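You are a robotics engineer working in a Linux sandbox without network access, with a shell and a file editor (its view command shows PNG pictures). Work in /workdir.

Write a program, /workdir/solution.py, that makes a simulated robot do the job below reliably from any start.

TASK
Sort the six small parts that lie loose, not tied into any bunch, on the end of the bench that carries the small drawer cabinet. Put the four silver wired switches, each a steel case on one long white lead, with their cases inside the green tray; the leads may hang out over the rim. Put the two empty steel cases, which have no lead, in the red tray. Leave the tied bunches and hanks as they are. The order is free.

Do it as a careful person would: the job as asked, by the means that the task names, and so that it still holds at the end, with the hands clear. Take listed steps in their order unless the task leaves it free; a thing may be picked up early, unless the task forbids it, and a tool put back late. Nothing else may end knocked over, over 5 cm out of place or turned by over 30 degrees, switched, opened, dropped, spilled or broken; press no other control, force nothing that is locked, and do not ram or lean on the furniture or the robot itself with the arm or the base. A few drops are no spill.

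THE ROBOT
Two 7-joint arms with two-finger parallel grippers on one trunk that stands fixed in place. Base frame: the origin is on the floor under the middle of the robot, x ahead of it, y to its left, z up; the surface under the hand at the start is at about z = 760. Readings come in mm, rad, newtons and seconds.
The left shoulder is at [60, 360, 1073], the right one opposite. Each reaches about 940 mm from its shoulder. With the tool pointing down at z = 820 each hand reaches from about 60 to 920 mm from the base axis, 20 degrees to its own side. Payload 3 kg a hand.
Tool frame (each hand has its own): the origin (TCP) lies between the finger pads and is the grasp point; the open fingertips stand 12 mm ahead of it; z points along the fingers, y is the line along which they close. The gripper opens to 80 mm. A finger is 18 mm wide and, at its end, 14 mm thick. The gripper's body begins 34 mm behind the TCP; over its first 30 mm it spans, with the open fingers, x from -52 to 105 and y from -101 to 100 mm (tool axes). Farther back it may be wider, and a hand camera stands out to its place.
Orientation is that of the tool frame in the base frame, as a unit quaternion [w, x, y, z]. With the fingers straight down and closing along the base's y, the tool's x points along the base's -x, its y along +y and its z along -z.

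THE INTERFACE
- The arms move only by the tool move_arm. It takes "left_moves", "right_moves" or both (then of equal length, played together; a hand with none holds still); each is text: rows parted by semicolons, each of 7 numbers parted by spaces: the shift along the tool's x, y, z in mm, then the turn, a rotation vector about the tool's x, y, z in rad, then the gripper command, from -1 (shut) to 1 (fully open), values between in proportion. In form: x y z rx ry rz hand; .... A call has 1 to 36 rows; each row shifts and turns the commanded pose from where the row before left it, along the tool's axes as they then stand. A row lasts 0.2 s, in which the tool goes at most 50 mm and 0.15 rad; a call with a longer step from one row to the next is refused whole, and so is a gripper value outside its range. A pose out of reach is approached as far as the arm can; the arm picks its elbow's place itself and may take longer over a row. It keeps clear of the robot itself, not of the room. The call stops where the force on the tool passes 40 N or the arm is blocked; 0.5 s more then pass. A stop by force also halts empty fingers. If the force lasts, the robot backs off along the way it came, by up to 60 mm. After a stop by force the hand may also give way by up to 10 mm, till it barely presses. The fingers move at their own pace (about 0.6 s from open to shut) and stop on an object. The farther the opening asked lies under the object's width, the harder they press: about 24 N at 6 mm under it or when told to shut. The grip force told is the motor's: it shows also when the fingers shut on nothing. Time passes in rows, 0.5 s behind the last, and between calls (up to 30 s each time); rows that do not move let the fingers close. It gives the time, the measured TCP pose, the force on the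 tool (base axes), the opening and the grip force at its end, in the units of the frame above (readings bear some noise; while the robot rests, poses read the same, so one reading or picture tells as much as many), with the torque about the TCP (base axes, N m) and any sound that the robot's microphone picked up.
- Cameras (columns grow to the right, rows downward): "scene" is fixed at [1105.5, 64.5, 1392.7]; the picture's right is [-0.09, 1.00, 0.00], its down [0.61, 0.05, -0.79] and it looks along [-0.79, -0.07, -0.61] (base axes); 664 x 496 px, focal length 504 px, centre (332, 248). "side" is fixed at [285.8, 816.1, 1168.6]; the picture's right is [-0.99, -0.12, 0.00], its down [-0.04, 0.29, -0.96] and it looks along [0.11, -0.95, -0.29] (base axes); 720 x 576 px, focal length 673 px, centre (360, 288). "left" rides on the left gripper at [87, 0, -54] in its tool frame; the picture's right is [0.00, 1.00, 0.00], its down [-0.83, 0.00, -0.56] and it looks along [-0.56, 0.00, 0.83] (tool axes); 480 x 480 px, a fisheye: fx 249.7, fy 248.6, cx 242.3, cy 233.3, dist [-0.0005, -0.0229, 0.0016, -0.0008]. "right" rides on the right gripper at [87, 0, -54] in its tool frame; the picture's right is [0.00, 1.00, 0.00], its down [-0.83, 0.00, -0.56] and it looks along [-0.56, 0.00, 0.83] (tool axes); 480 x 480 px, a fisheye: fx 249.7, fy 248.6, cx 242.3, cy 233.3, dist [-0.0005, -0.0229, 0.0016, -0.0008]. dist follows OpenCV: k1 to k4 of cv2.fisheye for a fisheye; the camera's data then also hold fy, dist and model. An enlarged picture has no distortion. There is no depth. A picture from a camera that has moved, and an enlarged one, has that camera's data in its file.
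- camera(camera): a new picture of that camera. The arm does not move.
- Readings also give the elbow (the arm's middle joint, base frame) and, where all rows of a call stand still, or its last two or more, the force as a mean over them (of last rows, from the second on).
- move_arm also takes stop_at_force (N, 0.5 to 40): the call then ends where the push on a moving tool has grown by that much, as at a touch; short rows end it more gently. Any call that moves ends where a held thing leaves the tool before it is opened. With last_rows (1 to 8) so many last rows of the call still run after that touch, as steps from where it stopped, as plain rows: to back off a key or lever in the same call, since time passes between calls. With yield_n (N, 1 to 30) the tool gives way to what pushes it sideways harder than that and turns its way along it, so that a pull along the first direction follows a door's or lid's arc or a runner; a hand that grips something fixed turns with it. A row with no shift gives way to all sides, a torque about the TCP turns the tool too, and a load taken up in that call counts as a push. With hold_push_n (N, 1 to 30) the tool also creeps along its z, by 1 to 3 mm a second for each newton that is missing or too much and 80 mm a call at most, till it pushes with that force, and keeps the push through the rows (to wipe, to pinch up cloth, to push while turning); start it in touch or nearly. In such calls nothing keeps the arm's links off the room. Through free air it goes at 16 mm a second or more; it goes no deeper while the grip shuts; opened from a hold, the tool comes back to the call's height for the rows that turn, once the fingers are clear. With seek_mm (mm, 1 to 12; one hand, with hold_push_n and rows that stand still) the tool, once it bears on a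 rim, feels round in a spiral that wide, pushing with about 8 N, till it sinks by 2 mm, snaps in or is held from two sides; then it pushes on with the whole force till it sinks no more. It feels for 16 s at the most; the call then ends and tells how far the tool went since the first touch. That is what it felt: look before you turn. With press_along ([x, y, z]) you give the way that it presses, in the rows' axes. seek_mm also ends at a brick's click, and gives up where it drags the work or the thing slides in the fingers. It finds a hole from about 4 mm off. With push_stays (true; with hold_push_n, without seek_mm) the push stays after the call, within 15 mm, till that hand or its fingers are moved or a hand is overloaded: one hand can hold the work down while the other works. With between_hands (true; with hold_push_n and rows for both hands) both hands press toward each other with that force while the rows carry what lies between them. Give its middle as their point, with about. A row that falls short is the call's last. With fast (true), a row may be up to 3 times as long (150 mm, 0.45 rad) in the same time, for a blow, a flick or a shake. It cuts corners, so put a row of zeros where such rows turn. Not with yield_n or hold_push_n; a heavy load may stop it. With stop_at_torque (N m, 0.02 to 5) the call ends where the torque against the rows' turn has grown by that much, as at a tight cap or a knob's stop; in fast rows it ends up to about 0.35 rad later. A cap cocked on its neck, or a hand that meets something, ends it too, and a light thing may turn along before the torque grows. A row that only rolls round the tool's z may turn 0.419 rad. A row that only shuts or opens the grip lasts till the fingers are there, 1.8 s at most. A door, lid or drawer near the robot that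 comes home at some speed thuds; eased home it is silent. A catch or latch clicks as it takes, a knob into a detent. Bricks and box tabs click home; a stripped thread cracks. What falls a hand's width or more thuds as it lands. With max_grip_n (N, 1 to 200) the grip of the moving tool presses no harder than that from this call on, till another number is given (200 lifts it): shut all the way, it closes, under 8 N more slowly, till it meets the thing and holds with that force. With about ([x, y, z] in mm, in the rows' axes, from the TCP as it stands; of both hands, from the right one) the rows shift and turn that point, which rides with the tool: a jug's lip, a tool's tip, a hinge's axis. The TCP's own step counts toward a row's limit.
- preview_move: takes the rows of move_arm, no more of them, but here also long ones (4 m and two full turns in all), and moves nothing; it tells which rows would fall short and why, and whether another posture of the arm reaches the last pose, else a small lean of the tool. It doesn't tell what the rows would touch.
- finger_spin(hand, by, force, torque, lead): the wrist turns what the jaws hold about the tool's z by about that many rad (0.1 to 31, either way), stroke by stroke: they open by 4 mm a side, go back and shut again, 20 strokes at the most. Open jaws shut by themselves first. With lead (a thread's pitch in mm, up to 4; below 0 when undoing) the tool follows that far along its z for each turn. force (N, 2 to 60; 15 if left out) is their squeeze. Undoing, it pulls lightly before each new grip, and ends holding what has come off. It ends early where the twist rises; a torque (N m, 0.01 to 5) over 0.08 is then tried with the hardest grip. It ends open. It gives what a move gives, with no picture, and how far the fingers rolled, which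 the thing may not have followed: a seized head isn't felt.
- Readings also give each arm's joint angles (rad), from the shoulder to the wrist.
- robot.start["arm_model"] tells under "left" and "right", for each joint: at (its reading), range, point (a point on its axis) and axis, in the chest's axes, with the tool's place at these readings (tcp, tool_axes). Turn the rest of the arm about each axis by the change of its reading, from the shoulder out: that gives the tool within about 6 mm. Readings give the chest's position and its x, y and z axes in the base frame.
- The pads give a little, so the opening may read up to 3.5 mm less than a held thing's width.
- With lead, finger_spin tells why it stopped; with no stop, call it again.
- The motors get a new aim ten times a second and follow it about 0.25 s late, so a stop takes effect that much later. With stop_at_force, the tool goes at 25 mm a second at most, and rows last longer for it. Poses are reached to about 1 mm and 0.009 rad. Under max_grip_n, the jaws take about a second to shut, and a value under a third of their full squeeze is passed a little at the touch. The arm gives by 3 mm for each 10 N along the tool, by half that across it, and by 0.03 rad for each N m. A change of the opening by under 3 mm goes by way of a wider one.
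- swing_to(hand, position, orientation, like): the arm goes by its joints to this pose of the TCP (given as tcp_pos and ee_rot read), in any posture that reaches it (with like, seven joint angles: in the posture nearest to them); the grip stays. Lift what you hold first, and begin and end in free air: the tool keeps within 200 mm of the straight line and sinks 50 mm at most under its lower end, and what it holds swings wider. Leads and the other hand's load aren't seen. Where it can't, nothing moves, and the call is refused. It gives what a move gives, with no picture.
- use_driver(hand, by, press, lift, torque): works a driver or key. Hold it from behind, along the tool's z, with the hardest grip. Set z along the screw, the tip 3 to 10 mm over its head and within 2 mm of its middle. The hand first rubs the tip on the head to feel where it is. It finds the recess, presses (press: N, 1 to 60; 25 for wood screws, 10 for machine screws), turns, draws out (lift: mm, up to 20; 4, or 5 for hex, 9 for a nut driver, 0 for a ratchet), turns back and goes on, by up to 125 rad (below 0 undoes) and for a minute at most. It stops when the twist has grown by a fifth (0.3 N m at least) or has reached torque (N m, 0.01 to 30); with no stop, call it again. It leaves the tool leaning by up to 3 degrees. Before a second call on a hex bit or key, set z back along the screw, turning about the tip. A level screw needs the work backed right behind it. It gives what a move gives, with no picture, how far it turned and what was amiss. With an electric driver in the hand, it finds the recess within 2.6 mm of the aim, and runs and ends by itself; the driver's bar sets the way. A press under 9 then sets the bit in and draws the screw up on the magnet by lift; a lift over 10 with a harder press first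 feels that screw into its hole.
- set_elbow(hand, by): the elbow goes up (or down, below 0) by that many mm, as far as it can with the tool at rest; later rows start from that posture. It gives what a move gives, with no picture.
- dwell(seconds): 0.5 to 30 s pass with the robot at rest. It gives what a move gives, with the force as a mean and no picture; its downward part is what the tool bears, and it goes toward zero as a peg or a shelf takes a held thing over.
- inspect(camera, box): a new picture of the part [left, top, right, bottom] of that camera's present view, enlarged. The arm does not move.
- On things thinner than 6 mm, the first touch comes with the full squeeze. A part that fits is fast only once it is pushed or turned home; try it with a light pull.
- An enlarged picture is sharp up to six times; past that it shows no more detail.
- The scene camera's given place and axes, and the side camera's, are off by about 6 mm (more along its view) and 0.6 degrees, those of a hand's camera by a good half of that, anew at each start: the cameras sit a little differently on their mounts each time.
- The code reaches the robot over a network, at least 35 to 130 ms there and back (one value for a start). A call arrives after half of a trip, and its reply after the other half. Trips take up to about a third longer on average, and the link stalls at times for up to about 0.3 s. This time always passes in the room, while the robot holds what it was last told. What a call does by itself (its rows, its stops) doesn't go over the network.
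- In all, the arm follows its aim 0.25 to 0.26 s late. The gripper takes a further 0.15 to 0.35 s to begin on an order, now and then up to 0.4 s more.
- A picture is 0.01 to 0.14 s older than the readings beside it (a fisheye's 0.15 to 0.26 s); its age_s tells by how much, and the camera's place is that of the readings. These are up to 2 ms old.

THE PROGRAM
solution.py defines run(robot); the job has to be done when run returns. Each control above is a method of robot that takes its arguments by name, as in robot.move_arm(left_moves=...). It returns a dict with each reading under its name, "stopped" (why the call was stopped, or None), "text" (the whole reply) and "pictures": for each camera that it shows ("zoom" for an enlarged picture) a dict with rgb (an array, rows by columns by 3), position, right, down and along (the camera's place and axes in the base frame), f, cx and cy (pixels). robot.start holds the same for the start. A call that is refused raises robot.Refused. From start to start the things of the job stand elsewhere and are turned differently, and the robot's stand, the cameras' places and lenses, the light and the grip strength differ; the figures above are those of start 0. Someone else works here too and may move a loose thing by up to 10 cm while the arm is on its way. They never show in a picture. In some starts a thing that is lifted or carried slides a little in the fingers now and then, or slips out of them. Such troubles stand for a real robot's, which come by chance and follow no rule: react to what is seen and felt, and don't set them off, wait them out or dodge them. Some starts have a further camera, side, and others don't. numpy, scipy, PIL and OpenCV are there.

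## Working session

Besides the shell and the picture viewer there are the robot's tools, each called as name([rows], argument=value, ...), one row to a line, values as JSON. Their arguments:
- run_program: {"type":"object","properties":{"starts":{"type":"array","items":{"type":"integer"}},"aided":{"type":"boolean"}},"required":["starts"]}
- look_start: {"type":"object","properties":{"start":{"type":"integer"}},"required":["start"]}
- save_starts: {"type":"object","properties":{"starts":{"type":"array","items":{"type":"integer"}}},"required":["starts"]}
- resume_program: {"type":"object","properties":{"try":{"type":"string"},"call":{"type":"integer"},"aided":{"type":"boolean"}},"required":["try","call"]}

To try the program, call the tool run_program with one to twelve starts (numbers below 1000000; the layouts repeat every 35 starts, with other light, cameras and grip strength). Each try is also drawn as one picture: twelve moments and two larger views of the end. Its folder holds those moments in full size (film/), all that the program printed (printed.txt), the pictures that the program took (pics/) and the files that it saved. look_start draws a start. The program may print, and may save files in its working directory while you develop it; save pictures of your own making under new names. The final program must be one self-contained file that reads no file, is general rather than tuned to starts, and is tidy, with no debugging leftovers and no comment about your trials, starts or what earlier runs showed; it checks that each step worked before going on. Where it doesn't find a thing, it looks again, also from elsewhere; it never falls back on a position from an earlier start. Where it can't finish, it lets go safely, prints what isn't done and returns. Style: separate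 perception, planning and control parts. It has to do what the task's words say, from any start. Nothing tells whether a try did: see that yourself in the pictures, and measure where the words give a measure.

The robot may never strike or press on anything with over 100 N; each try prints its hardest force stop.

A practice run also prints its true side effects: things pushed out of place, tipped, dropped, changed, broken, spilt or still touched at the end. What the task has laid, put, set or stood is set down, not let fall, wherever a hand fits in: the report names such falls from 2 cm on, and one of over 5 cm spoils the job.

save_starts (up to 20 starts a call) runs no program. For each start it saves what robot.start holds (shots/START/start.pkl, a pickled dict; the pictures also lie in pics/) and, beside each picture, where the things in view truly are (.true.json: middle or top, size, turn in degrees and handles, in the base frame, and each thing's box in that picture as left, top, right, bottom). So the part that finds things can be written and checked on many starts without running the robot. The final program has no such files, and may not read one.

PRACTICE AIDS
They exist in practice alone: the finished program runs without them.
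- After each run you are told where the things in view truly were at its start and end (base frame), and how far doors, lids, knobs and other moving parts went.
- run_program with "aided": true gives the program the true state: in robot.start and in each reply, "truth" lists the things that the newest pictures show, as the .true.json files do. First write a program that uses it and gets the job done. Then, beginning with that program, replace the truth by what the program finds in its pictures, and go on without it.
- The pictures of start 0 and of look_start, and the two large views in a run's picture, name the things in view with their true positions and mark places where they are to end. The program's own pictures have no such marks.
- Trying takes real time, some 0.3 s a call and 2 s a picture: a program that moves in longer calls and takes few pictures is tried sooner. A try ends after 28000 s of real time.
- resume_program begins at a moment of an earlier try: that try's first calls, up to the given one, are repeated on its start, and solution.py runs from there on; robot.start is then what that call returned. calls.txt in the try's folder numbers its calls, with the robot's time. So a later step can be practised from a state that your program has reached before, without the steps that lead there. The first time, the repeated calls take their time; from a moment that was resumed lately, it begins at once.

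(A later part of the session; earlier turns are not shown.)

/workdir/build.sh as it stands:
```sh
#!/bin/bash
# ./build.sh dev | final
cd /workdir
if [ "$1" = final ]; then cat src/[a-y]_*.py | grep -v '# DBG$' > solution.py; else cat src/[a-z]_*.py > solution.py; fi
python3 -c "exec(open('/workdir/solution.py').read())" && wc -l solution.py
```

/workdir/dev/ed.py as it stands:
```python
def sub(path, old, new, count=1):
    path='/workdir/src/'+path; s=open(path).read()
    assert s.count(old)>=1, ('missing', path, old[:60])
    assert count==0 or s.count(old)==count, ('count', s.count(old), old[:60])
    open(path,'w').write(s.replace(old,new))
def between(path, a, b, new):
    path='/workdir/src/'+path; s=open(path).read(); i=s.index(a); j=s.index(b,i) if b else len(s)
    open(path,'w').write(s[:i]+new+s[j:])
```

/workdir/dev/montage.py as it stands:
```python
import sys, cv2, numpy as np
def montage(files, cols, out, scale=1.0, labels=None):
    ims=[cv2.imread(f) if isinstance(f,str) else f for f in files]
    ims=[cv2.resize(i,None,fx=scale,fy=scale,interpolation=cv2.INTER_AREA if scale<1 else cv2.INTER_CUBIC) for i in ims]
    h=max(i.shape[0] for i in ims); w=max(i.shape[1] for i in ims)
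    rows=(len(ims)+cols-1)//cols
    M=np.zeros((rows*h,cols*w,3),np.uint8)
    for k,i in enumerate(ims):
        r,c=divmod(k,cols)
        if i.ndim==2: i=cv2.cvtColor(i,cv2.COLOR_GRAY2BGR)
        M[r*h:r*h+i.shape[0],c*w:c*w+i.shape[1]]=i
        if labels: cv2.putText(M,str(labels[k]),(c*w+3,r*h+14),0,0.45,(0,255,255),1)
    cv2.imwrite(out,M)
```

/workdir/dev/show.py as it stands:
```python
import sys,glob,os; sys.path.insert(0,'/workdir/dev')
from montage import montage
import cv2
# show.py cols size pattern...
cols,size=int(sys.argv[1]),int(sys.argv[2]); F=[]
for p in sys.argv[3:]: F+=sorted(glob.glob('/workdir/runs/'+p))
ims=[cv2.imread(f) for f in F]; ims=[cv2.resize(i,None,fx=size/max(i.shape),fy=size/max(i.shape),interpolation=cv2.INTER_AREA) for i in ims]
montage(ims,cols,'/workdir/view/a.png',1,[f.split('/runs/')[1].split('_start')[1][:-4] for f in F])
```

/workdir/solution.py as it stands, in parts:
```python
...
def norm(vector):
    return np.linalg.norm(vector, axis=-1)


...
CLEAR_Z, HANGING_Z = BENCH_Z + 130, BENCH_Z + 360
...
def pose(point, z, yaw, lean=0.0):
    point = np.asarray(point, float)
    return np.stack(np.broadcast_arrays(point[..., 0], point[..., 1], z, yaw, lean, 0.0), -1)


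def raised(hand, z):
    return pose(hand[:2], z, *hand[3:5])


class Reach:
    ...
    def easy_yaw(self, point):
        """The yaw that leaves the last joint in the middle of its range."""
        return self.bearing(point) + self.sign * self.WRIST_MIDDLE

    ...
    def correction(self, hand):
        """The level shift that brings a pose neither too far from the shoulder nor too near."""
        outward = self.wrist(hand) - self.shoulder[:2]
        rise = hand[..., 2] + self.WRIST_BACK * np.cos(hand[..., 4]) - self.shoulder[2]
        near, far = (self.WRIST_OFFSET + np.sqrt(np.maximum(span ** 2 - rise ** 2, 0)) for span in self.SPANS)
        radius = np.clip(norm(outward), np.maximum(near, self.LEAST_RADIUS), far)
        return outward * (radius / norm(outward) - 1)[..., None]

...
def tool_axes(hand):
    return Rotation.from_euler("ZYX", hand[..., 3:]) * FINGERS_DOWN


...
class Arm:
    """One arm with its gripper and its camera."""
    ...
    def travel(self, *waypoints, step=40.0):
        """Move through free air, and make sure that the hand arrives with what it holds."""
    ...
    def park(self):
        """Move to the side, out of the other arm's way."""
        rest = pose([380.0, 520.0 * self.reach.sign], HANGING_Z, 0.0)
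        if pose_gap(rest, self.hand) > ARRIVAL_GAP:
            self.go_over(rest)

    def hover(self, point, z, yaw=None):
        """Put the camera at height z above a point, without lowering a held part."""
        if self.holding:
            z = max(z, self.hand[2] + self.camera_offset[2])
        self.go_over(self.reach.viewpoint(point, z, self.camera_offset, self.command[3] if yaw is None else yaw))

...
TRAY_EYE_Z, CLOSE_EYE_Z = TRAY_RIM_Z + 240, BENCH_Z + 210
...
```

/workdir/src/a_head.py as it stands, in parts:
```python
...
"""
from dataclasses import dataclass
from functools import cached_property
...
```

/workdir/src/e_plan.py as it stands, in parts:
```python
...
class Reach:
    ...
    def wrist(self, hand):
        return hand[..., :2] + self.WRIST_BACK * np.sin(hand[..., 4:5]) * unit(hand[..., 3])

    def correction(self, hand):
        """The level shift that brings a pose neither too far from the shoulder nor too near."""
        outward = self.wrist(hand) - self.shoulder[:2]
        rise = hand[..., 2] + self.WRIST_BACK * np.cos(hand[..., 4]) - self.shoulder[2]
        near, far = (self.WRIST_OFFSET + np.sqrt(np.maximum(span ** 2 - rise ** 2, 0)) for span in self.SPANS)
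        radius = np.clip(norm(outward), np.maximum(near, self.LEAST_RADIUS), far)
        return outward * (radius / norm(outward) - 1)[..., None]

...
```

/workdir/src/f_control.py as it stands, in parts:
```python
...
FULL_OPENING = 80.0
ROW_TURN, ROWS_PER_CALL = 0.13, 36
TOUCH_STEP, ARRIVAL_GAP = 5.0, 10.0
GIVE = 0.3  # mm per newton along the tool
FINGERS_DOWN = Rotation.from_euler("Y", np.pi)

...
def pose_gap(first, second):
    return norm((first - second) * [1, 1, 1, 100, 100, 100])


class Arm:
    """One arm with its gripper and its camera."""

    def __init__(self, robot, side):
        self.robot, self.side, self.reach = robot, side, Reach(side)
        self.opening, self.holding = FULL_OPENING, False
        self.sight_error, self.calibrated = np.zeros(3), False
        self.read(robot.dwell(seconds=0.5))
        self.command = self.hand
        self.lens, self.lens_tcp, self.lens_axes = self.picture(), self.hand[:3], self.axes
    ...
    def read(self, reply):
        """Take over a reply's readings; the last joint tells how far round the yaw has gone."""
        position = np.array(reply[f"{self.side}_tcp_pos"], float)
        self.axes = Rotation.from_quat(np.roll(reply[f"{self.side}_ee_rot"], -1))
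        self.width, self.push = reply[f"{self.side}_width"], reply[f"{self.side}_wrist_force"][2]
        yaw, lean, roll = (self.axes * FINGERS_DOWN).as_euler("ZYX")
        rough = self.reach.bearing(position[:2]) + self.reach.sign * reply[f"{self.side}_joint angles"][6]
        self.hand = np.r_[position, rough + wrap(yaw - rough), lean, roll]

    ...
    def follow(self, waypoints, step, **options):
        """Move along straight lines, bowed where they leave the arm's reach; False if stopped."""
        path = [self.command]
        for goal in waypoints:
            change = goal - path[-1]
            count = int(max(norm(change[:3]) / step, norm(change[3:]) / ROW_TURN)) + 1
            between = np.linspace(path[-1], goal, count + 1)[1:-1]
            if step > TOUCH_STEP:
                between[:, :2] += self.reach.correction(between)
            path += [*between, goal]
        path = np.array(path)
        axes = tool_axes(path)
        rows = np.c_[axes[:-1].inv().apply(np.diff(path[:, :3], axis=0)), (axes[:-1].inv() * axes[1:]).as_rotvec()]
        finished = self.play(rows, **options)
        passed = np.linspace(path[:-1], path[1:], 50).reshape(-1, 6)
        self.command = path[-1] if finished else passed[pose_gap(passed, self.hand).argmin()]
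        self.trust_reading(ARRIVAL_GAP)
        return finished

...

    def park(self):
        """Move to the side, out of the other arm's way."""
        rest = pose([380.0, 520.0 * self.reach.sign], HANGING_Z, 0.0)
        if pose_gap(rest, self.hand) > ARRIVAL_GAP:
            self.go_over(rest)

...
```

```bash
cd /workdir; tail -n 12 runs/019_start47/dbg.txt | cut -c1-200; echo; grep -B9 -A5 SETBACK runs/019_start49/dbg.txt | cut -c1-230; echo; tail -n 8 runs/019_start53/dbg.txt | cut -c1-200; ls runs/019_start47/d*tray* | tail -2;  ls runs/019_start53/d*tray* | tail -2
```

```text
  436 040 SURVEY  | [333,223]g(-1,-3,-0d) [315,-19]r(-0,-2,0d) 253 288
  436     truth s[302,-46,768 t0] s[298,10,768 t0] w[353,214,774 t36] w[317,177,775 t34] w[344,261,779 t62] w[328,198,774 t37]
  446 041 tray r0.88[328,199]w(0,1,-2d) r0.46[339,266]w(-5,5,36d) | [335,226]g(1,-0,0d) 
  450 042 tray r1.34[302,-45]s(0,1,0d) r1.12[299,9]s(1,-1,-1d) | [315,-17]r(0,-0,-0d) 
  454 043 SURVEY  | [333,224]g(-1,-2,0d) [314,-18]r(-1,-1,-0d) 253 288
  454     truth s[302,-46,768 t0] s[298,10,768 t0] w[353,214,774 t36] w[317,177,775 t34] w[344,261,779 t62] w[328,198,774 t37]
  462 044 tray r0.89[328,199]w(0,1,-3d) r0.46[339,266]w(-5,5,36d) | [335,226]g(1,0,0d) 
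  466 045 tray r1.36[302,-45]s(0,1,0d) r1.14[299,9]s(1,-1,-1d) | [315,-17]r(0,-0,-0d) 
  470 046 SURVEY  | [335,224]g(1,-2,0d) [315,-18]r(-0,-1,-0d) 253 288
  470     truth s[302,-46,768 t0] s[298,10,768 t0] w[353,214,774 t36] w[317,177,775 t34] w[344,261,779 t62] w[328,198,774 t37]
  479 047 tray r0.88[328,200]w(0,2,7d) | [335,226]g(1,0,0d) 
  483 048 tray r1.36[303,-45]s(1,1,0d) r1.12[299,9]s(1,-1,-1d) | [315,-17]r(0,-0,-0d) 

  379 036 tray r1.43[236,-29]s(1,1,-1d) r1.39[282,-37]s(-0,1,0d) | [281,-16]r(-0,1,0d) 
  379   costs [('g', [475.0, -9.0], 1.0)]
  389   examine [473.3  -7.9] [24. 19.] score 1.17 grain 1.87 clarity 1.30
  389 037 close g1.17[473,-8]w(0,0,-3d) |  
  389   plan right green grasp 0.00 [473.31  -7.87 773.    -0.34   0.     0.  ] 36 place 1.32 [288.24 239.02 776.     0.45   0.     0.  ]
  399   picked [472.3   -8.1  772.9   -0.34   0.    -0.  ] 23.3 0.1
  408 038 glance  | [282,227]g(-2,-1,-1d) 
  414    resync [290.91 237.21 856.     0.45   0.     0.  ] [297.6  232.   882.8    0.45   0.     0.  ]
  414    resync [290.91 237.21 856.     0.45   0.     0.  ] [296.9  231.9  882.6    0.45   0.     0.  ]
  440 SETBACK the hand did not get where it should
  448 039 SURVEY g1.12[475,-11]w(1,-3,-1d) | [287,222]g(3,-6,-0d) [283,-19]r(2,-2,0d) 208 288
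  448     truth s[282,-38,768 t0] s[235,-30,768 t0] w[243,232,771 t19] w[474,-8,764 t1] w[267,207,774 t29] w[281,278,777 t106]
  456 040 tray r0.77[243,232]w(0,0,-0d) r0.60[269,212]w(2,5,0d) | [284,228]g(0,-0,-0d) 
  461 041 tray r1.43[236,-29]s(1,1,-1d) r1.41[281,-37]s(-1,1,0d) | [280,-16]r(-1,1,0d) 
  461   costs [('g', [475.0, -11.0], 2.0)]

  414 046 SURVEY  | [327,106]g(-1,-2,-0d) [320,-107]r(-2,-0,-0d) 203 190
  414     truth s[294,-110,768 t0] s[345,-129,768 t0] w[322,130,774 t18] w[292,101,769 t5] w[332,64,768 t1] w[354,133,779 t18]
  423 047 tray r1.14[293,100]w(1,-1,-3d) r0.96[332,64]w(0,0,1d) r0.90[355,132]w(1,-1,0d) r0.84[323,130]w(1,-0,2d) | [328,107]g(0,-1,-0d) 
  427 048 tray r1.45[345,-129]s(-0,0,2d) r1.36[295,-110]s(1,-0,0d) r0.48[395,-68]s(50,61,-52d) | [322,-107]r(-0,0,-0d) 
  432 049 SURVEY  | [328,106]g(-0,-2,-1d) [320,-108]r(-2,-1,1d) 203 190
  432     truth s[294,-110,768 t0] s[345,-129,768 t0] w[322,130,774 t18] w[292,101,769 t5] w[332,64,768 t1] w[354,133,779 t18]
  440 050 tray r1.13[292,100]w(0,-1,-2d) r0.99[332,64]w(-0,0,1d) r0.89[355,131]w(1,-2,-1d) r0.85[322,130]w(0,0,3d) | [328,107]g(0,-1,-0d) 
  444 051 tray r1.44[345,-129]s(-0,0,2d) r1.36[294,-110]s(0,-0,0d) r0.48[397,-64]s(52,65,49d) | [322,-107]r(-0,0,-0d) 
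runs/019_start47/d047_tray.jpg
runs/019_start47/d048_tray.jpg
runs/019_start53/d050_tray.jpg
runs/019_start53/d051_tray.jpg
```

```bash
cd /workdir; python3 dev/show.py 3 500 '019_start47/d047_tray*' '019_start53/d051_tray*' '019_start49/d037_plan*'; grep -A22 SETBACK runs/019_start49/dbg.txt | cut -c1-200 | tail -17; grep plan runs/019_start49/dbg.txt
```

```text
  470   examine [474.7  -8. ] [24. 19.] score 1.12 grain 1.65 clarity 1.30
  470 042 close g1.12[475,-8]w(1,0,-2d) |  
  470   plan right green grasp 0.00 [474.72  -7.95 773.     2.91   0.     0.  ] 36 place 1.57 [291.43 244.38 776.     3.57   0.     0.  ]
  484   picked [475.4   -8.7  773.5    2.91  -0.    -0.  ] 23.1 -0.5
  492    tray error 2.8
  492 043 glance  | [288,235]g(4,7,-2d) 
  493 044 tray r0.73[244,234]w(1,2,-2d) r0.59[269,211]w(2,4,-5d) | [285,231]g(1,3,-2d) 
  506   placed [290.5 234.5 779.    3.7   0.   -0. ] 23.1
  520 045 SURVEY  | [288,223]g(4,-5,-0d) [284,-18]r(3,-1,0d) 208 288
  520     truth s[282,-38,768 t0] s[235,-30,768 t0] w[244,233,770 t9] w[289,236,777 t40] w[273,204,773 t14] w[267,281,779 t90]
  529 046 tray r1.16[245,232]w(1,-1,-1d) r1.03[290,236]w(1,0,-2d) r0.92[273,204]w(-0,0,-4d) | [283,227]g(-1,-1,-0d) 
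  532 047 tray r1.42[235,-29]s(0,1,-1d) r1.39[281,-37]s(-1,1,0d) | [281,-16]r(-0,1,0d) 
  537 048 SURVEY  | [287,222]g(3,-6,-0d) [283,-19]r(2,-2,0d) 208 288
  537     truth s[282,-38,768 t0] s[235,-30,768 t0] w[244,233,770 t9] w[289,236,777 t40] w[273,204,773 t14] w[267,281,779 t90]
  546 049 tray r1.16[245,233]w(1,-0,1d) r1.04[290,236]w(1,0,-3d) r0.98[272,204]w(-1,0,-4d) | [283,228]g(-1,-0,-0d) 
  550 050 tray r1.41[236,-29]s(1,1,-1d) r1.41[281,-37]s(-1,1,0d) | [281,-16]r(-0,1,0d) 
  554 051 SURVEY  | [287,224]g(3,-4,-0d) [283,-17]r(2,-0,-0d) 208 288
   43   plan left red grasp 0.10 [768.27  29.69 773.35  -2.93   0.05   0.  ] 36 place -0.17 [281.76 -39.24 776.    -4.44   0.     0.  ]
  117   plan right green grasp 0.00 [561.5 214.5 773.    0.    0.    0. ] 36 place 0.93 [299.08 245.82 776.     1.62   0.     0.  ]
  185   plan right green grasp 0.00 [411.03 265.18 773.     0.65   0.     0.  ] 36 place 0.74 [246.75 229.62 776.     2.53   0.     0.  ]
  271   plan right green grasp 0.00 [454.17 148.13 773.     2.91   0.     0.  ] 36 place 0.97 [264.42 190.32 776.     4.35   0.     0.  ]
  335   plan left red grasp 0.00 [422.24 -53.55 773.     0.21   0.     0.  ] 36 place 0.19 [236.14 -35.72 776.     0.37   0.     0.  ]
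  389   plan right green grasp 0.00 [473.31  -7.87 773.    -0.34   0.     0.  ] 36 place 1.32 [288.24 239.02 776.     0.45   0.     0.  ]
  470   plan right green grasp 0.00 [474.72  -7.95 773.     2.91   0.     0.  ] 36 place 1.57 [291.43 244.38 776.     3.57   0.     0.  ]
```

View /workdir/view/a.png

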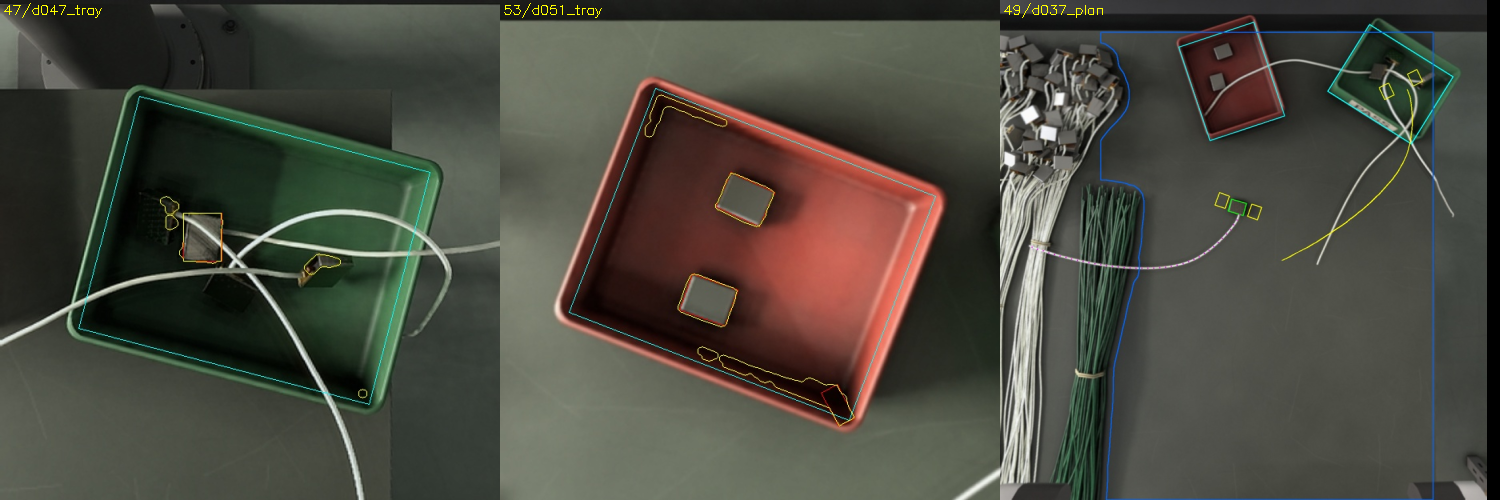

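```bash
cd /workdir; awk '$2>405 && $2<420' runs/019_start49/calls.txt; ./build.sh final >/dev/null; cat >> solution.py <<'E'


def run(robot):
    print(robot.start["text"][:600])
    arm = Arm(robot, "right")
    def preview(goal):
        path = np.array([arm.command, raised(goal, 950), goal]); axes = tool_axes(path)
        path = np.array([arm.command, *np.linspace(raised(arm.command, 950), raised(goal, 950), 4), goal]); axes = tool_axes(path)
        rows = np.c_[axes[:-1].inv().apply(np.diff(path[:, :3], axis=0)), (axes[:-1].inv() * axes[1:]).as_rotvec()]
        text = ";".join(" ".join(f"{v:.4f}" for v in (*row, -1)) for row in rows)
        return robot.preview_move(right_moves=text)
    r = preview(pose([288, 239], 776, 0.45))
    print({k: v for k, v in r.items()})
    for yaw in (0, 0.45, 0.9, 1.3, 2, 3, 4, 4.6):
        print(yaw, preview(pose([288, 239], 776, yaw))["text"][:260])
E
```

```text
226 407.6 s move_arm
227 407.7 s camera
228 413.6 s move_arm
229 414.4 s move_arm
230 417.8 s move_arm
```

resume_program(try="019_start49", call=228)

```text
start 49: the program ran to its end; ended at 415 s after 11 calls; force stops 0; side effects: switch is still touched; picture: runs/020_start49/film.png
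truly, at the start (base frame, mm): steel case middle [769.0, 30.0, 764.0], turned 102.0 degrees; red parts tray top [281.0, -18.0, 763.0], turned -161.0 degrees; steel case middle [423.0, -54.0, 764.0], turned 102.0 degrees; wired switch middle [411.0, 265.0, 764.0], turned 128.0 degrees; green parts tray top [284.0, 227.0, 763.0], turned -122.0 degrees; wired switch middle [473.0, -8.0, 764.0], turned -106.0 degrees; wired switch middle [454.0, 148.0, 764.0], turned -101.0 degrees; wired switch middle [562.0, 214.0, 764.0], turned 92.0 degrees; switch lead middle [391.0, 198.0, 797.0]; green cord middle [417.0, -620.0, 810.0]; white sleeve bunch middle [439.0, -646.0, 817.0], turned -76.0 degrees; parts tray middle [284.0, 227.0, 780.0], turned -122.0 degrees; green cord middle [530.0, -590.0, 777.0]; long switch bunch middle [590.0, -592.0, 781.0], turned -90.0 degrees; switch lead middle [398.0, 100.0, 763.0]; long switch bunch middle [574.0, -482.0, 777.0], turned -90.0 degrees
truly, at the end (base frame, mm): steel case middle [282.0, -38.0, 768.0], turned 15.0 degrees; red parts tray top [281.0, -17.0, 763.0], turned -162.0 degrees; steel case middle [235.0, -30.0, 768.0], turned 110.0 degrees; wired switch middle [243.0, 232.0, 771.0], turned -121.0 degrees; green parts tray top [284.0, 228.0, 763.0], turned -122.0 degrees; wired switch middle [297.0, 232.0, 874.0], turned -65.0 degrees; wired switch middle [267.0, 207.0, 774.0], turned -20.0 degrees; wired switch middle [281.0, 278.0, 777.0], turned 20.0 degrees; parts tray middle [284.0, 228.0, 780.0], turned -122.0 degrees; switch lead middle [407.0, 192.0, 782.0]; switch lead middle [389.0, 277.0, 761.0]; switch lead middle [278.0, 102.0, 789.0]; switch lead middle [450.0, 186.0, 824.0]; parts tray middle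 [281.0, -17.0, 780.0], turned -162.0 degrees
truly, parts that move: third second small parts cabinet drawer slides from 0 (shut) to 125 (open) mm: 0 at the start, 0 to 0 on the way, 0 at the end; second second small parts cabinet drawer slides from 0 (shut) to 125 (open) mm: 0 at the start, 0 to 0 on the way, 0 at the end; third third small parts cabinet drawer slides from 0 (shut) to 125 (open) mm: 0 at the start, 0 to 0 on the way, 0 at the end; second third small parts cabinet drawer slides from 0 (shut) to 125 (open) mm: 0 at the start, 0 to 0 on the way, 0 at the end; bottom second small parts cabinet drawer slides from 0 (shut) to 125 (open) mm: 0 at the start, 0 to 0 on the way, 0 at the end; bottom third small parts cabinet drawer slides from 0 (shut) to 125 (open) mm: 0 at the start, 0 to 0 on the way, 0 at the end; third left small parts cabinet drawer slides from 0 (shut) to 125 (open) mm: 0 at the start, 0 to 0 on the way, 0 at the end; second left small parts cabinet drawer slides from 0 (shut) to 125 (open) mm: 0 at the start, 0 to 0 on the way, 0 at the end
t: 413.6
left_tcp_pos: [380.2, 518.1, 1119.0]
left_ee_rot: [-0.001, 0.0, 1.0, 0.002]
left_wrist_force: [-0.9, -0.5, 0.6]
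left_ft_torque: [0.07, 0.01, 0.0]
left_width: 79.9
left_finger_force: 0.1
left_joint angles: [-0.74, -0.653, 0.239, 2.543, 0.15, 1.241, -0.597]
left_elbow: [-20.4, 261.9, 1373.7]
right_tcp_pos: [297.6, 232.0, 882.6]
right_ee_rot: [-0.001, -0.222, 0.975, 0.001]
right_wrist_force: [0.2, 0.8, -0.3]
right_ft_torque: [0.01, 0.0, 0.01]
right_width: 23.2
right_finger_force: 40.9
right_joint angles: [-1.641, -0.531, 2.805, 1.869, 0.244, 0.78, 0.585]
right_elbow: [102.2, -134.1, 1306
{'stopped': None, 'text': 'right hand would fall short: row 5 (row 5: the arm would meet the other arm; short by 163.0 mm and 0.0 rad; another posture of the arm reaches the last pose)', 'right hand would fall short': 'row 5 (row 5: the arm would meet the other arm; short by 163.0 mm and 0.0 rad; another posture of the arm reaches the last pose)', 'pictures': {}}
0 right hand would fall short: row 5 (row 5: the arm would meet the other arm; short by 174.0 mm and 0.0 rad; another posture of the arm reaches the last pose)
0.45 right hand would fall short: row 5 (row 5: the arm would meet the other arm; short by 163.0 mm and 0.0 rad; another posture of the arm reaches the last pose)
0.9 right hand would fall short: row 5 (row 5: the arm would meet the other arm; short by 152.0 mm and 0.0 rad; another posture of the arm reaches the last pose)
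1.3 right hand would fall short: row 5 (row 5: the arm would meet the other arm; short by 153.0 mm and 0.0 rad; another posture of the arm reaches the last pose)
2 right hand would fall short: row 5 (row 5: the arm would meet the other arm; short by 140.0 mm and 0.0 rad; another posture of the arm reaches the last pose)
3 right hand would fall short: row 5 (row 5: the arm would meet the other arm; short by 149.0 mm and 0.0 rad; another posture of the arm reaches the last pose)
4 right hand would fall short: row 5 (row 5: the arm would meet the other arm; short by 141.0 mm and 0.0 rad; another posture of the arm reaches the last pose)
4.6 right hand would fall short: row 5 (row 5: the arm would meet the other arm; short by 153.0 mm and 0.0 rad; another posture of the arm reaches the last pose)
```

```bash
cd /workdir; ./build.sh final >/dev/null; cat >> solution.py <<'E'


def run(robot):
    print([j["range"] for j in robot.start["arm_model"]["right"]["joints"]] if "joints" in robot.start["arm_model"]["right"] else robot.start["arm_model"]["right"].keys())
    L, R = Arm(robot, "left"), Arm(robot, "right")
    def J(arm):
        r = robot.dwell(seconds=0.5); return "(%.1f %.1f %.1f)" % tuple(r[f"{arm.side}_joint angles"][:3])
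    def cycle(arm, p, t):
        out = []
        try:
            arm.hover(np.array(p, float), CLOSE_EYE_Z); out.append(J(arm))
            y = arm.reach.easy_yaw(np.array(p, float))
            arm.travel(pose(p, 860, y)); out.append(J(arm))
            q = np.clip(p, [380, -100], [630, 180])
            arm.travel(pose(q, HANGING_Z, y), step=20); out.append(J(arm))
            arm.travel(pose(t, HANGING_Z, y), step=30); out.append(J(arm))
            arm.travel(pose(t, 850, y), step=20); out.append(J(arm))
        except Setback as e:
            out.append("SHORT " + J(arm))
        if arm is R: arm.park()
        else: arm.hover(np.array([460., 10]), 1330, 0.0)
        out.append("rest " + J(arm)); print(arm.side, p, *out)
    L.park(); R.park(); print(J(L), J(R))
    for p in [(561, 214), (411, 265), (454, 148), (473, -8), (473, -8), (473, -8), (420, -54), (420, -54), (300, -100), (600, -100), (473, -8)]:
        cycle(R, p, (288, 239))
    for p in [(561, 214), (411, 265), (454, 148), (473, -8), (411, 265), (411, 265), (411, 265), (760, -100)]:
        cycle(L, p, (270, -140))
E
```

```text
(no output)
```

resume_program(try="019_start49", call=1)

```text
start 49: the program crashed; ended at 508 s after 245 calls; force stops 0; side effects: none; picture: runs/021_start49/film.png
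truly, at the start (base frame, mm): steel case middle [769.0, 30.0, 764.0], turned 102.0 degrees; red parts tray top [281.0, -18.0, 763.0], turned -161.0 degrees; steel case middle [423.0, -54.0, 764.0], turned 102.0 degrees; wired switch middle [411.0, 265.0, 764.0], turned 128.0 degrees; green parts tray top [284.0, 227.0, 763.0], turned -122.0 degrees; wired switch middle [473.0, -8.0, 764.0], turned -106.0 degrees; wired switch middle [454.0, 148.0, 764.0], turned -101.0 degrees; wired switch middle [562.0, 214.0, 764.0], turned 92.0 degrees; switch lead middle [391.0, 198.0, 797.0]; green cord middle [417.0, -620.0, 810.0]; white sleeve bunch middle [439.0, -646.0, 817.0], turned -76.0 degrees; parts tray middle [284.0, 227.0, 780.0], turned -122.0 degrees; green cord middle [530.0, -590.0, 777.0]; long switch bunch middle [590.0, -592.0, 781.0], turned -90.0 degrees; switch lead middle [398.0, 100.0, 763.0]; long switch bunch middle [574.0, -482.0, 777.0], turned -90.0 degrees
truly, at the end (base frame, mm): steel case middle [769.0, 30.0, 764.0], turned 102.0 degrees; red parts tray top [281.0, -18.0, 763.0], turned -161.0 degrees; steel case middle [423.0, -54.0, 764.0], turned 102.0 degrees; wired switch middle [411.0, 265.0, 764.0], turned 128.0 degrees; green parts tray top [284.0, 227.0, 763.0], turned -122.0 degrees; wired switch middle [473.0, -8.0, 764.0], turned -106.0 degrees; wired switch middle [454.0, 148.0, 764.0], turned -101.0 degrees; wired switch middle [562.0, 214.0, 764.0], turned 92.0 degrees; thin green wire hank middle [721.0, -237.0, 772.0], turned -90.0 degrees; switch lead middle [544.0, -155.0, 771.0]; long switch bunch middle [607.0, -292.0, 780.0], turned -90.0 degrees; long switch bunch middle [704.0, -358.0, 786.0], turned -90.0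 degrees; switch lead middle [464.0, 7.0, 764.0]; green cord middle [417.0, -620.0, 810.0]; white sleeve bunch middle [439.0, -646.0, 817.0], turned -76.0 degrees; long switch bunch middle [599.0, -399.0, 779.0], turned -90.0 degrees
truly, parts that move: third right small parts cabinet drawer slides from 0 (shut) to 125 (open) mm: 0 at the start, 0 to 0 on the way, 0 at the end
.1 1.1) rest (-2.1 1.4 2.2)
right (473, -8) (-0.4 1.1 1.3) (-0.6 1.1 1.4) (-0.7 1.0 1.8) (0.2 0.8 1.5) (0.2 1.1 1.2) rest (-2.1 1.4 2.2)
right (420, -54) (-0.6 1.0 1.4) (-0.8 1.1 1.4) (-0.9 1.0 2.0) (0.2 0.8 1.5) (0.3 1.1 1.2) rest (-2.1 1.4 2.2)
right (420, -54) (-0.6 1.0 1.4) (-0.8 1.1 1.4) (-0.9 1.0 2.0) (0.2 0.8 1.5) (0.3 1.1 1.2) rest (-2.1 1.4 2.2)
right (300, -100) (-1.0 0.9 1.5) (-1.0 1.0 1.6) (-1.1 1.0 2.1) (0.2 0.7 1.4) (0.3 1.0 1.1) rest (-2.2 1.3 2.2)
right (600, -100) (-0.4 1.1 1.2) (-0.7 1.2 1.3) (-0.7 0.9 1.7) (0.2 0.8 1.5) (0.3 1.0 1.1) rest (-2.1 1.4 2.2)
right (473, -8) (-0.4 1.1 1.3) (-0.6 1.2 1.4) (-0.6 1.0 1.8) (0.2 0.9 1.5) (0.2 1.1 1.2) rest (-2.1 1.4 2.2)
left (561, 214) (0.2 0.5 0.1) (0.1 0.3 0.2) (0.1 -0.1 0.3) (0.4 -0.1 0.7) (0.6 0.4 0.6) rest (0.2 0.3 0.5)
left (411, 265) (-0.0 0.1 0.2) (0.0 -0.1 0.2) (0.1 -0.5 0.3) (0.3 -0.1 0.9) (0.4 0.5 0.7) rest (0.1 0.3 0.6)
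left (454, 148) (-0.1 0.3 0.5) (-0.2 0.2 0.7) (-0.2 -0.4 0.6) (-0.2 -0.2 1.3) (-1.0 -0.6 2.2) rest (-1.8 -0.6 1.9)
left (473, -8) (-1.7 -0.9 2.1) (-1.5 -0.6 2.2) (-0.8 -0.1 1.5) (-0.4 -0.4 1.4) (-1.0 -0.6 2.1) rest (-1.7 -0.6 1.8)
left (411, 265) (-1.5 -0.6 1.7) (-1.0 -0.3 1.4) (-0.6 -0.8 0.8) (-0.6 -0.9 1.3) (-0.7 -1.0 1.9) rest (-1.7 -0.7 1.6)
left (411, 265) (-1.5 -0.9 1.6) (-1.1 -0.7 1.6) (-0.7 -1.0 0.9) (-0.6 -1.1 1.3) (-0.7 -1.1 1.8) rest (-1.7 -0.7 1.6)
left (411, 265) (-1.5 -0.9 1.6) (-1.1 -0.7 1.6) (-0.8 -1.0 0.9) (-0.6 -1.1 1.3) (-0.7 -1.1 1.8) rest (-1.7 -0.7 1.6)
Traceback (most recent call last):
  File "solution.py", line 1261, in run
    cycle(L, p, (270, -140))
    ~~~~~^^^^^^^^^^^^^^^^^^^
  File "solution.py", line 1247, in cycle
    arm.travel(pose(p, 860, y)); out.append(J(arm))
    ~~~~~~~~~~^^^^^^^^^^^^^^^^^
  File "solution.py", line 917, in travel
    finished = self.follow(waypoints, step)
  File "solution.py", line 904, in follow
    finished = self.play(rows, **options)
  File "solution.py", line 885, in play
    reply = self.robot.move_arm(**{f"{self.side}_moves": text}, **options)
Refused: row 12 steps farther than a row can; nothing moved
```

```bash
cd /workdir; head -8 runs/021_start49/printed.txt | cut -c1-250
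```

```text
dict_keys(['at', 'range', 'point', 'axis', 'slides', 'tcp', 'tool_axes'])
(-0.2 -0.7 -0.3) (-0.5 -0.6 0.0)
right (561, 214) (0.4 1.0 0.6) (0.4 1.1 0.8) (0.4 0.8 0.9) (0.3 0.5 1.1) (0.5 0.8 0.8) rest (-0.7 -0.6 0.2)
right (411, 265) (0.4 1.0 0.8) (0.4 1.1 1.0) (0.0 0.6 1.3) (0.2 0.6 1.3) (0.4 0.9 1.0) rest (-2.3 1.2 2.2)
right (454, 148) (0.1 1.0 0.9) (-0.0 1.0 1.1) (-0.1 0.7 1.4) (0.2 0.7 1.4) (0.3 1.0 1.1) rest (-2.2 1.3 2.2)
right (473, -8) (-0.4 0.9 1.2) (-0.5 1.0 1.3) (-0.7 0.8 1.8) (0.2 0.8 1.4) (0.3 1.0 1.1) rest (-2.2 1.3 2.2)
right (473, -8) (-0.4 1.0 1.2) (-0.6 1.1 1.3) (-0.7 0.9 1.8) (0.2 0.8 1.5) (0.3 1.1 1.1) rest (-2.1 1.4 2.2)
right (473, -8) (-0.4 1.1 1.3) (-0.6 1.1 1.4) (-0.7 1.0 1.8) (0.2 0.8 1.5) (0.2 1.1 1.2) rest (-2.1 1.4 2.2)
```

```bash
cd /workdir; cat > /tmp/e.py <<'E'
exec(open('/workdir/dev/ed.py').read())
sub('f_control.py', 'ROW_TURN, ROWS_PER_CALL = 0.13, 36', 'ROW_SHIFT, ROW_TURN, ROWS_PER_CALL = 48.0, 0.13, 36')
sub('f_control.py', '''class Arm:
''', '''def divided(path, step):
    """A path with poses put in between, so that no step is too long or turns too far."""
    poses = [path[0]]
    for goal in path[1:]:
        change = goal - poses[-1]
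        count = int(max(norm(change[:3]) / step, norm(change[3:]) / ROW_TURN)) + 1
        poses.extend(np.linspace(poses[-1], goal, count + 1)[1:])
    return np.array(poses)


class Arm:
''')
between('f_control.py', '        path = [self.command]\n', '        axes = tool_axes(path)', '''        path = divided([self.command, *waypoints], step)
        if step > TOUCH_STEP:
            path[1:-1, :2] += self.reach.correction(path[1:-1])
            path = divided(path, ROW_SHIFT)
''')
E
python3 /tmp/e.py; ./build.sh final >/dev/null; cat >> solution.py <<'E'


def run(robot):
    print(robot.start["arm_model"]["right"]["range"])
    L, R = Arm(robot, "left"), Arm(robot, "right")
    def J(arm):
        r = robot.dwell(seconds=0.5); return "(%.1f %.1f %.1f)" % tuple(r[f"{arm.side}_joint angles"][:3])
    def E(arm):
        t = robot.dwell(seconds=0.5)["t"]; h = arm.hand
        try:
            r = robot.set_elbow(hand=arm.side, by=300)
        except robot.Refused as e:
            return "REF " + str(e)[:60]
        arm.read(r)
        return "E%.1fs,%.1fmm,%.1f%s" % (r["t"] - t, pose_gap(h, arm.hand), pose_gap(arm.command, arm.hand), r["stopped"] or "") + J(arm)
    def cycle(arm, p, t):
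        out = []
        try:
            arm.hover(np.array(p, float), CLOSE_EYE_Z); out.append(J(arm)); out.append(E(arm))
            y = arm.reach.easy_yaw(np.array(p, float))
            arm.travel(pose(p, 860, y))
            q = np.clip(p, [380, -100], [630, 180])
            arm.travel(pose(q, HANGING_Z, y), step=20)
            arm.travel(pose(t, HANGING_Z, y), step=30); out.append(J(arm))
            arm.travel(pose(t, 850, y), step=20); out.append(J(arm))
        except Setback as e:
            out.append("SHORT " + J(arm))
        if arm is R: arm.park()
        else: arm.hover(np.array([460., 10]), 1330, 0.0)
        out.append("rest " + J(arm)); out.append(E(arm)); print(arm.side, p, *out)
    L.park(); R.park(); print(J(L), J(R), E(L), E(R))
    for p in [(561, 214), (411, 265), (454, 148), (473, -8), (420, -54), (300, -100)]:
        cycle(R, p, (288, 239))
    for p in [(561, 214), (411, 265), (454, 148), (411, 265), (760, -100)]:
        cycle(L, p, (270, -140))
    print(robot.set_elbow(hand="left", by=300)["text"][-400:])
E
```

```text
(no output)
```

resume_program(try="019_start49", call=1)

```text
start 49: the program ran to its end; ended at 359 s after 199 calls; force stops 0; side effects: none; picture: runs/022_start49/film.png
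truly, at the start (base frame, mm): steel case middle [769.0, 30.0, 764.0], turned 102.0 degrees; red parts tray top [281.0, -18.0, 763.0], turned -161.0 degrees; steel case middle [423.0, -54.0, 764.0], turned 102.0 degrees; wired switch middle [411.0, 265.0, 764.0], turned 128.0 degrees; green parts tray top [284.0, 227.0, 763.0], turned -122.0 degrees; wired switch middle [473.0, -8.0, 764.0], turned -106.0 degrees; wired switch middle [454.0, 148.0, 764.0], turned -101.0 degrees; wired switch middle [562.0, 214.0, 764.0], turned 92.0 degrees; switch lead middle [391.0, 198.0, 797.0]; green cord middle [417.0, -620.0, 810.0]; white sleeve bunch middle [439.0, -646.0, 817.0], turned -76.0 degrees; parts tray middle [284.0, 227.0, 780.0], turned -122.0 degrees; green cord middle [530.0, -590.0, 777.0]; long switch bunch middle [590.0, -592.0, 781.0], turned -90.0 degrees; switch lead middle [398.0, 100.0, 763.0]; long switch bunch middle [574.0, -482.0, 777.0], turned -90.0 degrees
truly, at the end (base frame, mm): steel case middle [769.0, 30.0, 764.0], turned 102.0 degrees; red parts tray top [281.0, -18.0, 763.0], turned -161.0 degrees; steel case middle [423.0, -54.0, 764.0], turned 102.0 degrees; wired switch middle [411.0, 265.0, 764.0], turned 128.0 degrees; green parts tray top [284.0, 227.0, 763.0], turned -122.0 degrees; wired switch middle [473.0, -8.0, 764.0], turned -106.0 degrees; wired switch middle [454.0, 148.0, 764.0], turned -101.0 degrees; wired switch middle [562.0, 214.0, 764.0], turned 92.0 degrees; green cord middle [417.0, -620.0, 810.0]; white sleeve bunch middle [439.0, -646.0, 817.0], turned -76.0 degrees; long switch bunch middle [574.0, -482.0, 777.0], turned -90.0 degrees; green cord middle [530.0, -590.0, 777.0]; long switch bunch middle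 [590.0, -592.0, 781.0], turned -90.0 degrees; long switch bunch middle [599.0, -399.0, 779.0], turned -90.0 degrees; long switch bunch middle [674.0, -550.0, 783.0], turned -90.0 degrees; green cord middle [614.0, -589.0, 774.0]
truly, parts that move: third right small parts cabinet drawer slides from 0 (shut) to 125 (open) mm: 0 at the start, 0 to 0 on the way, 0 at the end; second right small parts cabinet drawer slides from 0 (shut) to 125 (open) mm: 0 at the start, 0 to 0 on the way, 0 at the end
[[-2.86234, 2.86234], [-1.72788, 1.72788], [-2.86234, 2.86234], [0.10472, 3.03687], [-2.86234, 2.86234], [-0.57596, 3.12414], [-3.64774, 2.07694]]
(-0.2 -0.7 -0.3) (-0.5 -0.6 0.0) E0.8s,0.5mm,1.7(-0.2 -0.7 -0.3) E0.9s,0.4mm,1.5(-0.5 -0.6 0.0)
right (561, 214) (0.4 1.0 0.6) E1.0s,1.8mm,1.7(0.4 0.9 0.5) (0.4 0.4 1.0) (0.5 0.7 0.7) rest (-0.6 -0.6 0.1) E0.9s,0.5mm,1.3(-0.6 -0.6 0.1)
right (411, 265) (0.5 1.0 0.7) E1.5s,1.3mm,1.9(0.8 0.9 0.2) (0.7 0.3 0.6) (0.8 0.6 0.5) rest (-0.3 -0.6 -0.2) E0.8s,0.5mm,4.1(-0.3 -0.6 -0.2)
right (454, 148) (0.5 0.8 0.4) E1.1s,0.6mm,1.6(0.6 0.7 0.3) (0.6 0.3 0.7) (0.7 0.7 0.6) rest (-0.3 -0.6 -0.1) E0.9s,0.3mm,3.0(-0.3 -0.6 -0.1)
right (473, -8) (0.2 0.5 0.4) E1.1s,0.5mm,3.0(0.4 0.5 0.3) (0.6 0.3 0.7) (0.7 0.7 0.6) rest (-0.3 -0.6 -0.1) E0.8s,0.5mm,2.1(-0.3 -0.6 -0.1)
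right (420, -54) (0.1 0.3 0.5) E0.9s,0.1mm,1.3(0.1 0.3 0.5) (0.4 0.4 1.0) (0.5 0.7 0.8) rest (-0.6 -0.6 0.1) E0.8s,0.1mm,7.0(-0.6 -0.6 0.1)
right (300, -100) (-0.3 -0.0 0.9) E0.8s,0.1mm,2.3(-0.3 -0.0 0.9) (0.4 0.4 1.0) (0.5 0.7 0.7) rest (-0.6 -0.6 0.1) E0.8s,0.9mm,4.3(-0.6 -0.6 0.1)
left (561, 214) (0.2 0.5 0.1) E0.8s,0.1mm,1.7(0.2 0.5 0.1) (0.4 -0.1 0.7) (0.6 0.4 0.6) rest (0.2 0.3 0.4) E0.9s,0.2mm,1.7(0.2 0.3 0.4)
left (411, 265) (-0.0 0.1 0.2) E0.8s,0.1mm,1.3(-0.0 0.1 0.2) (0.3 -0.1 0.9) (0.4 0.5 0.7) rest (0.1 0.3 0.6) E0.9s,0.1mm,1.7(0.1 0.3 0.6)
left (454, 148) (-0.1 0.3 0.5) E0.9s,0.5mm,2.8(-0.1 0.3 0.5) (-0.2 -0.2 1.3) (-1.0 -0.6 2.2) rest (-1.7 -0.6 1.9) E1.3s,0.5mm,2.4(-1.9 -0.4 2.2)
left (411, 265) (-1.9 -0.2 2.1) E0.8s,0.2mm,3.5(-1.9 -0.2 2.1) (-1.2 0.1 2.4) (-1.3 -0.4 2.5) rest (-1.8 -0.5 2.1) E1.1s,0.7mm,5.0(-1.9 -0.4 2.2)
left (760, -100) (-2.1 -1.0 2.5) E1.2s,0.7mm,4.5(-2.2 -1.0 2.8) SHORT (-2.4 -1.4 2.4) rest (-1.7 -0.7 1.7) E1.9s,1.4mm,3.2(-2.1 -0.3 2.6)
t_tcp_pos: [380.5, -516.9, 1123.4]
right_ee_rot: [-0.004, 0.001, 1.0, 0.0]
right_wrist_force: [0.7, -0.6, -0.7]
right_ft_torque: [0.0, -0.01, -0.02]
right_width: 80.1
right_finger_force: 0.0
right_joint angles: [-0.586, -0.635, 0.112, 2.531, 0.066, 1.251, -0.515]
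right_elbow: [-35.7, -285.4, 1373.6]
chest position: [0.0, -0.1, 1073.1]
chest axes: [[1.0, 0.0, 0.0], [0.0, 1.0, 0.0], [0.0, 0.0, 1.0]]
```

```bash
cd /workdir; head -9 runs/022_start49/printed.txt | cut -c1-300
```

```text
[[-2.86234, 2.86234], [-1.72788, 1.72788], [-2.86234, 2.86234], [0.10472, 3.03687], [-2.86234, 2.86234], [-0.57596, 3.12414], [-3.64774, 2.07694]]
(-0.2 -0.7 -0.3) (-0.5 -0.6 0.0) E0.8s,0.5mm,1.7(-0.2 -0.7 -0.3) E0.9s,0.4mm,1.5(-0.5 -0.6 0.0)
right (561, 214) (0.4 1.0 0.6) E1.0s,1.8mm,1.7(0.4 0.9 0.5) (0.4 0.4 1.0) (0.5 0.7 0.7) rest (-0.6 -0.6 0.1) E0.9s,0.5mm,1.3(-0.6 -0.6 0.1)
right (411, 265) (0.5 1.0 0.7) E1.5s,1.3mm,1.9(0.8 0.9 0.2) (0.7 0.3 0.6) (0.8 0.6 0.5) rest (-0.3 -0.6 -0.2) E0.8s,0.5mm,4.1(-0.3 -0.6 -0.2)
right (454, 148) (0.5 0.8 0.4) E1.1s,0.6mm,1.6(0.6 0.7 0.3) (0.6 0.3 0.7) (0.7 0.7 0.6) rest (-0.3 -0.6 -0.1) E0.9s,0.3mm,3.0(-0.3 -0.6 -0.1)
right (473, -8) (0.2 0.5 0.4) E1.1s,0.5mm,3.0(0.4 0.5 0.3) (0.6 0.3 0.7) (0.7 0.7 0.6) rest (-0.3 -0.6 -0.1) E0.8s,0.5mm,2.1(-0.3 -0.6 -0.1)
right (420, -54) (0.1 0.3 0.5) E0.9s,0.1mm,1.3(0.1 0.3 0.5) (0.4 0.4 1.0) (0.5 0.7 0.8) rest (-0.6 -0.6 0.1) E0.8s,0.1mm,7.0(-0.6 -0.6 0.1)
right (300, -100) (-0.3 -0.0 0.9) E0.8s,0.1mm,2.3(-0.3 -0.0 0.9) (0.4 0.4 1.0) (0.5 0.7 0.7) rest (-0.6 -0.6 0.1) E0.8s,0.9mm,4.3(-0.6 -0.6 0.1)
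left (561, 214) (0.2 0.5 0.1) E0.8s,0.1mm,1.7(0.2 0.5 0.1) (0.4 -0.1 0.7) (0.6 0.4 0.6) rest (0.2 0.3 0.4) E0.9s,0.2mm,1.7(0.2 0.3 0.4)
```

```bash
cd /workdir; cat > /tmp/e.py <<'E'
exec(open('/workdir/dev/ed.py').read())
sub('f_control.py', '''        rough = self.reach.bearing(position[:2]) + self.reach.sign * reply[f"{self.side}_joint angles"][6]
''', '''        self.joints = reply[f"{self.side}_joint angles"]
        rough = self.reach.bearing(position[:2]) + self.reach.sign * self.joints[6]
''')
sub('f_control.py', '''    def park(self):
''', '''    def untwist(self):
        """High above the bench, bring the elbow back upright; it creeps sideways over many moves."""
        if abs(self.joints[2]) < MAX_TWIST:
            return
        with suppress(self.robot.Refused):
            self.read(self.robot.swing_to(hand=self.side, position=self.hand[:3].tolist(),
                                          orientation=np.roll(self.axes.as_quat(), 1).tolist(),
                                          like=self.reach.upright_posture(self.hand)))
            self.command = self.hand

    def park(self):
''')
sub('f_control.py', 'TOUCH_STEP, ARRIVAL_GAP = 5.0, 10.0\n', 'TOUCH_STEP, ARRIVAL_GAP = 5.0, 10.0\nMAX_TWIST = 0.3\n')
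sub('a_head.py', 'from dataclasses', 'from contextlib import suppress\nfrom dataclasses')
sub('e_plan.py', '''    def correction(self, hand):
''', '''    def upright_posture(self, hand):
        """Rough joint angles for a pose, with the elbow above the line from shoulder to wrist."""
        bearing = float(self.bearing(self.wrist(hand)))
        return [-self.sign * bearing, 0.0, 0.0, 2.0, 0.0, 1.0, self.sign * (float(hand[3]) - bearing)]

    def correction(self, hand):
''')
E
python3 /tmp/e.py; ./build.sh final >/dev/null; cat >> solution.py <<'E'


def run(robot):
    L, R = Arm(robot, "left"), Arm(robot, "right")
    def J(arm):
        return "(%.1f %.1f %.1f)" % tuple(arm.joints[:3])
    def E(arm):
        t = robot.dwell(seconds=0.5)["t"]; h = arm.hand
        arm.untwist()
        r = robot.dwell(seconds=0.5); c = arm.hand; arm.read(r)
        return "E%.1fs,%.1fmm,%.1f" % (r["t"] - t, pose_gap(h, arm.hand), pose_gap(c, arm.hand)) + J(arm)
    def cycle(arm, p, t, fix=True):
        out = []
        try:
            arm.hover(np.array(p, float), CLOSE_EYE_Z); out.append(J(arm))
            y = arm.reach.easy_yaw(np.array(p, float))
            arm.travel(pose(p, 860, y)); out.append("%.1f" % pose_gap(arm.command, arm.hand))
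            q = np.clip(p, [380, -100], [630, 180])
            arm.travel(pose(q, HANGING_Z, y), step=20)
            arm.travel(pose(t, HANGING_Z, y), step=30); out.append(J(arm))
            arm.travel(pose(t, 850, y), step=20); out.append(J(arm))
        except Setback as e:
            out.append("SHORT " + J(arm))
        if arm is R: arm.park()
        else: arm.hover(np.array([460., 10]), 1330, 0.0)
        out.append("rest " + J(arm)); out.append(E(arm) if fix else ""); print(arm.side, p, *out)
    L.park(); R.park(); print(J(L), J(R), E(L), E(R))
    for p in [(561, 214), (411, 265), (454, 148)]:
        cycle(R, p, (288, 239), False)
    for p in [(561, 214), (411, 265), (454, 148), (473, -8), (420, -54), (300, -100)]:
        cycle(R, p, (288, 239))
    for p in [(561, 214), (411, 265), (454, 148), (411, 265)]:
        cycle(L, p, (270, -140), False)
    for p in [(561, 214), (411, 265), (454, 148), (411, 265), (760, -100)]:
        cycle(L, p, (270, -140))
E
```

```text
(no output)
```

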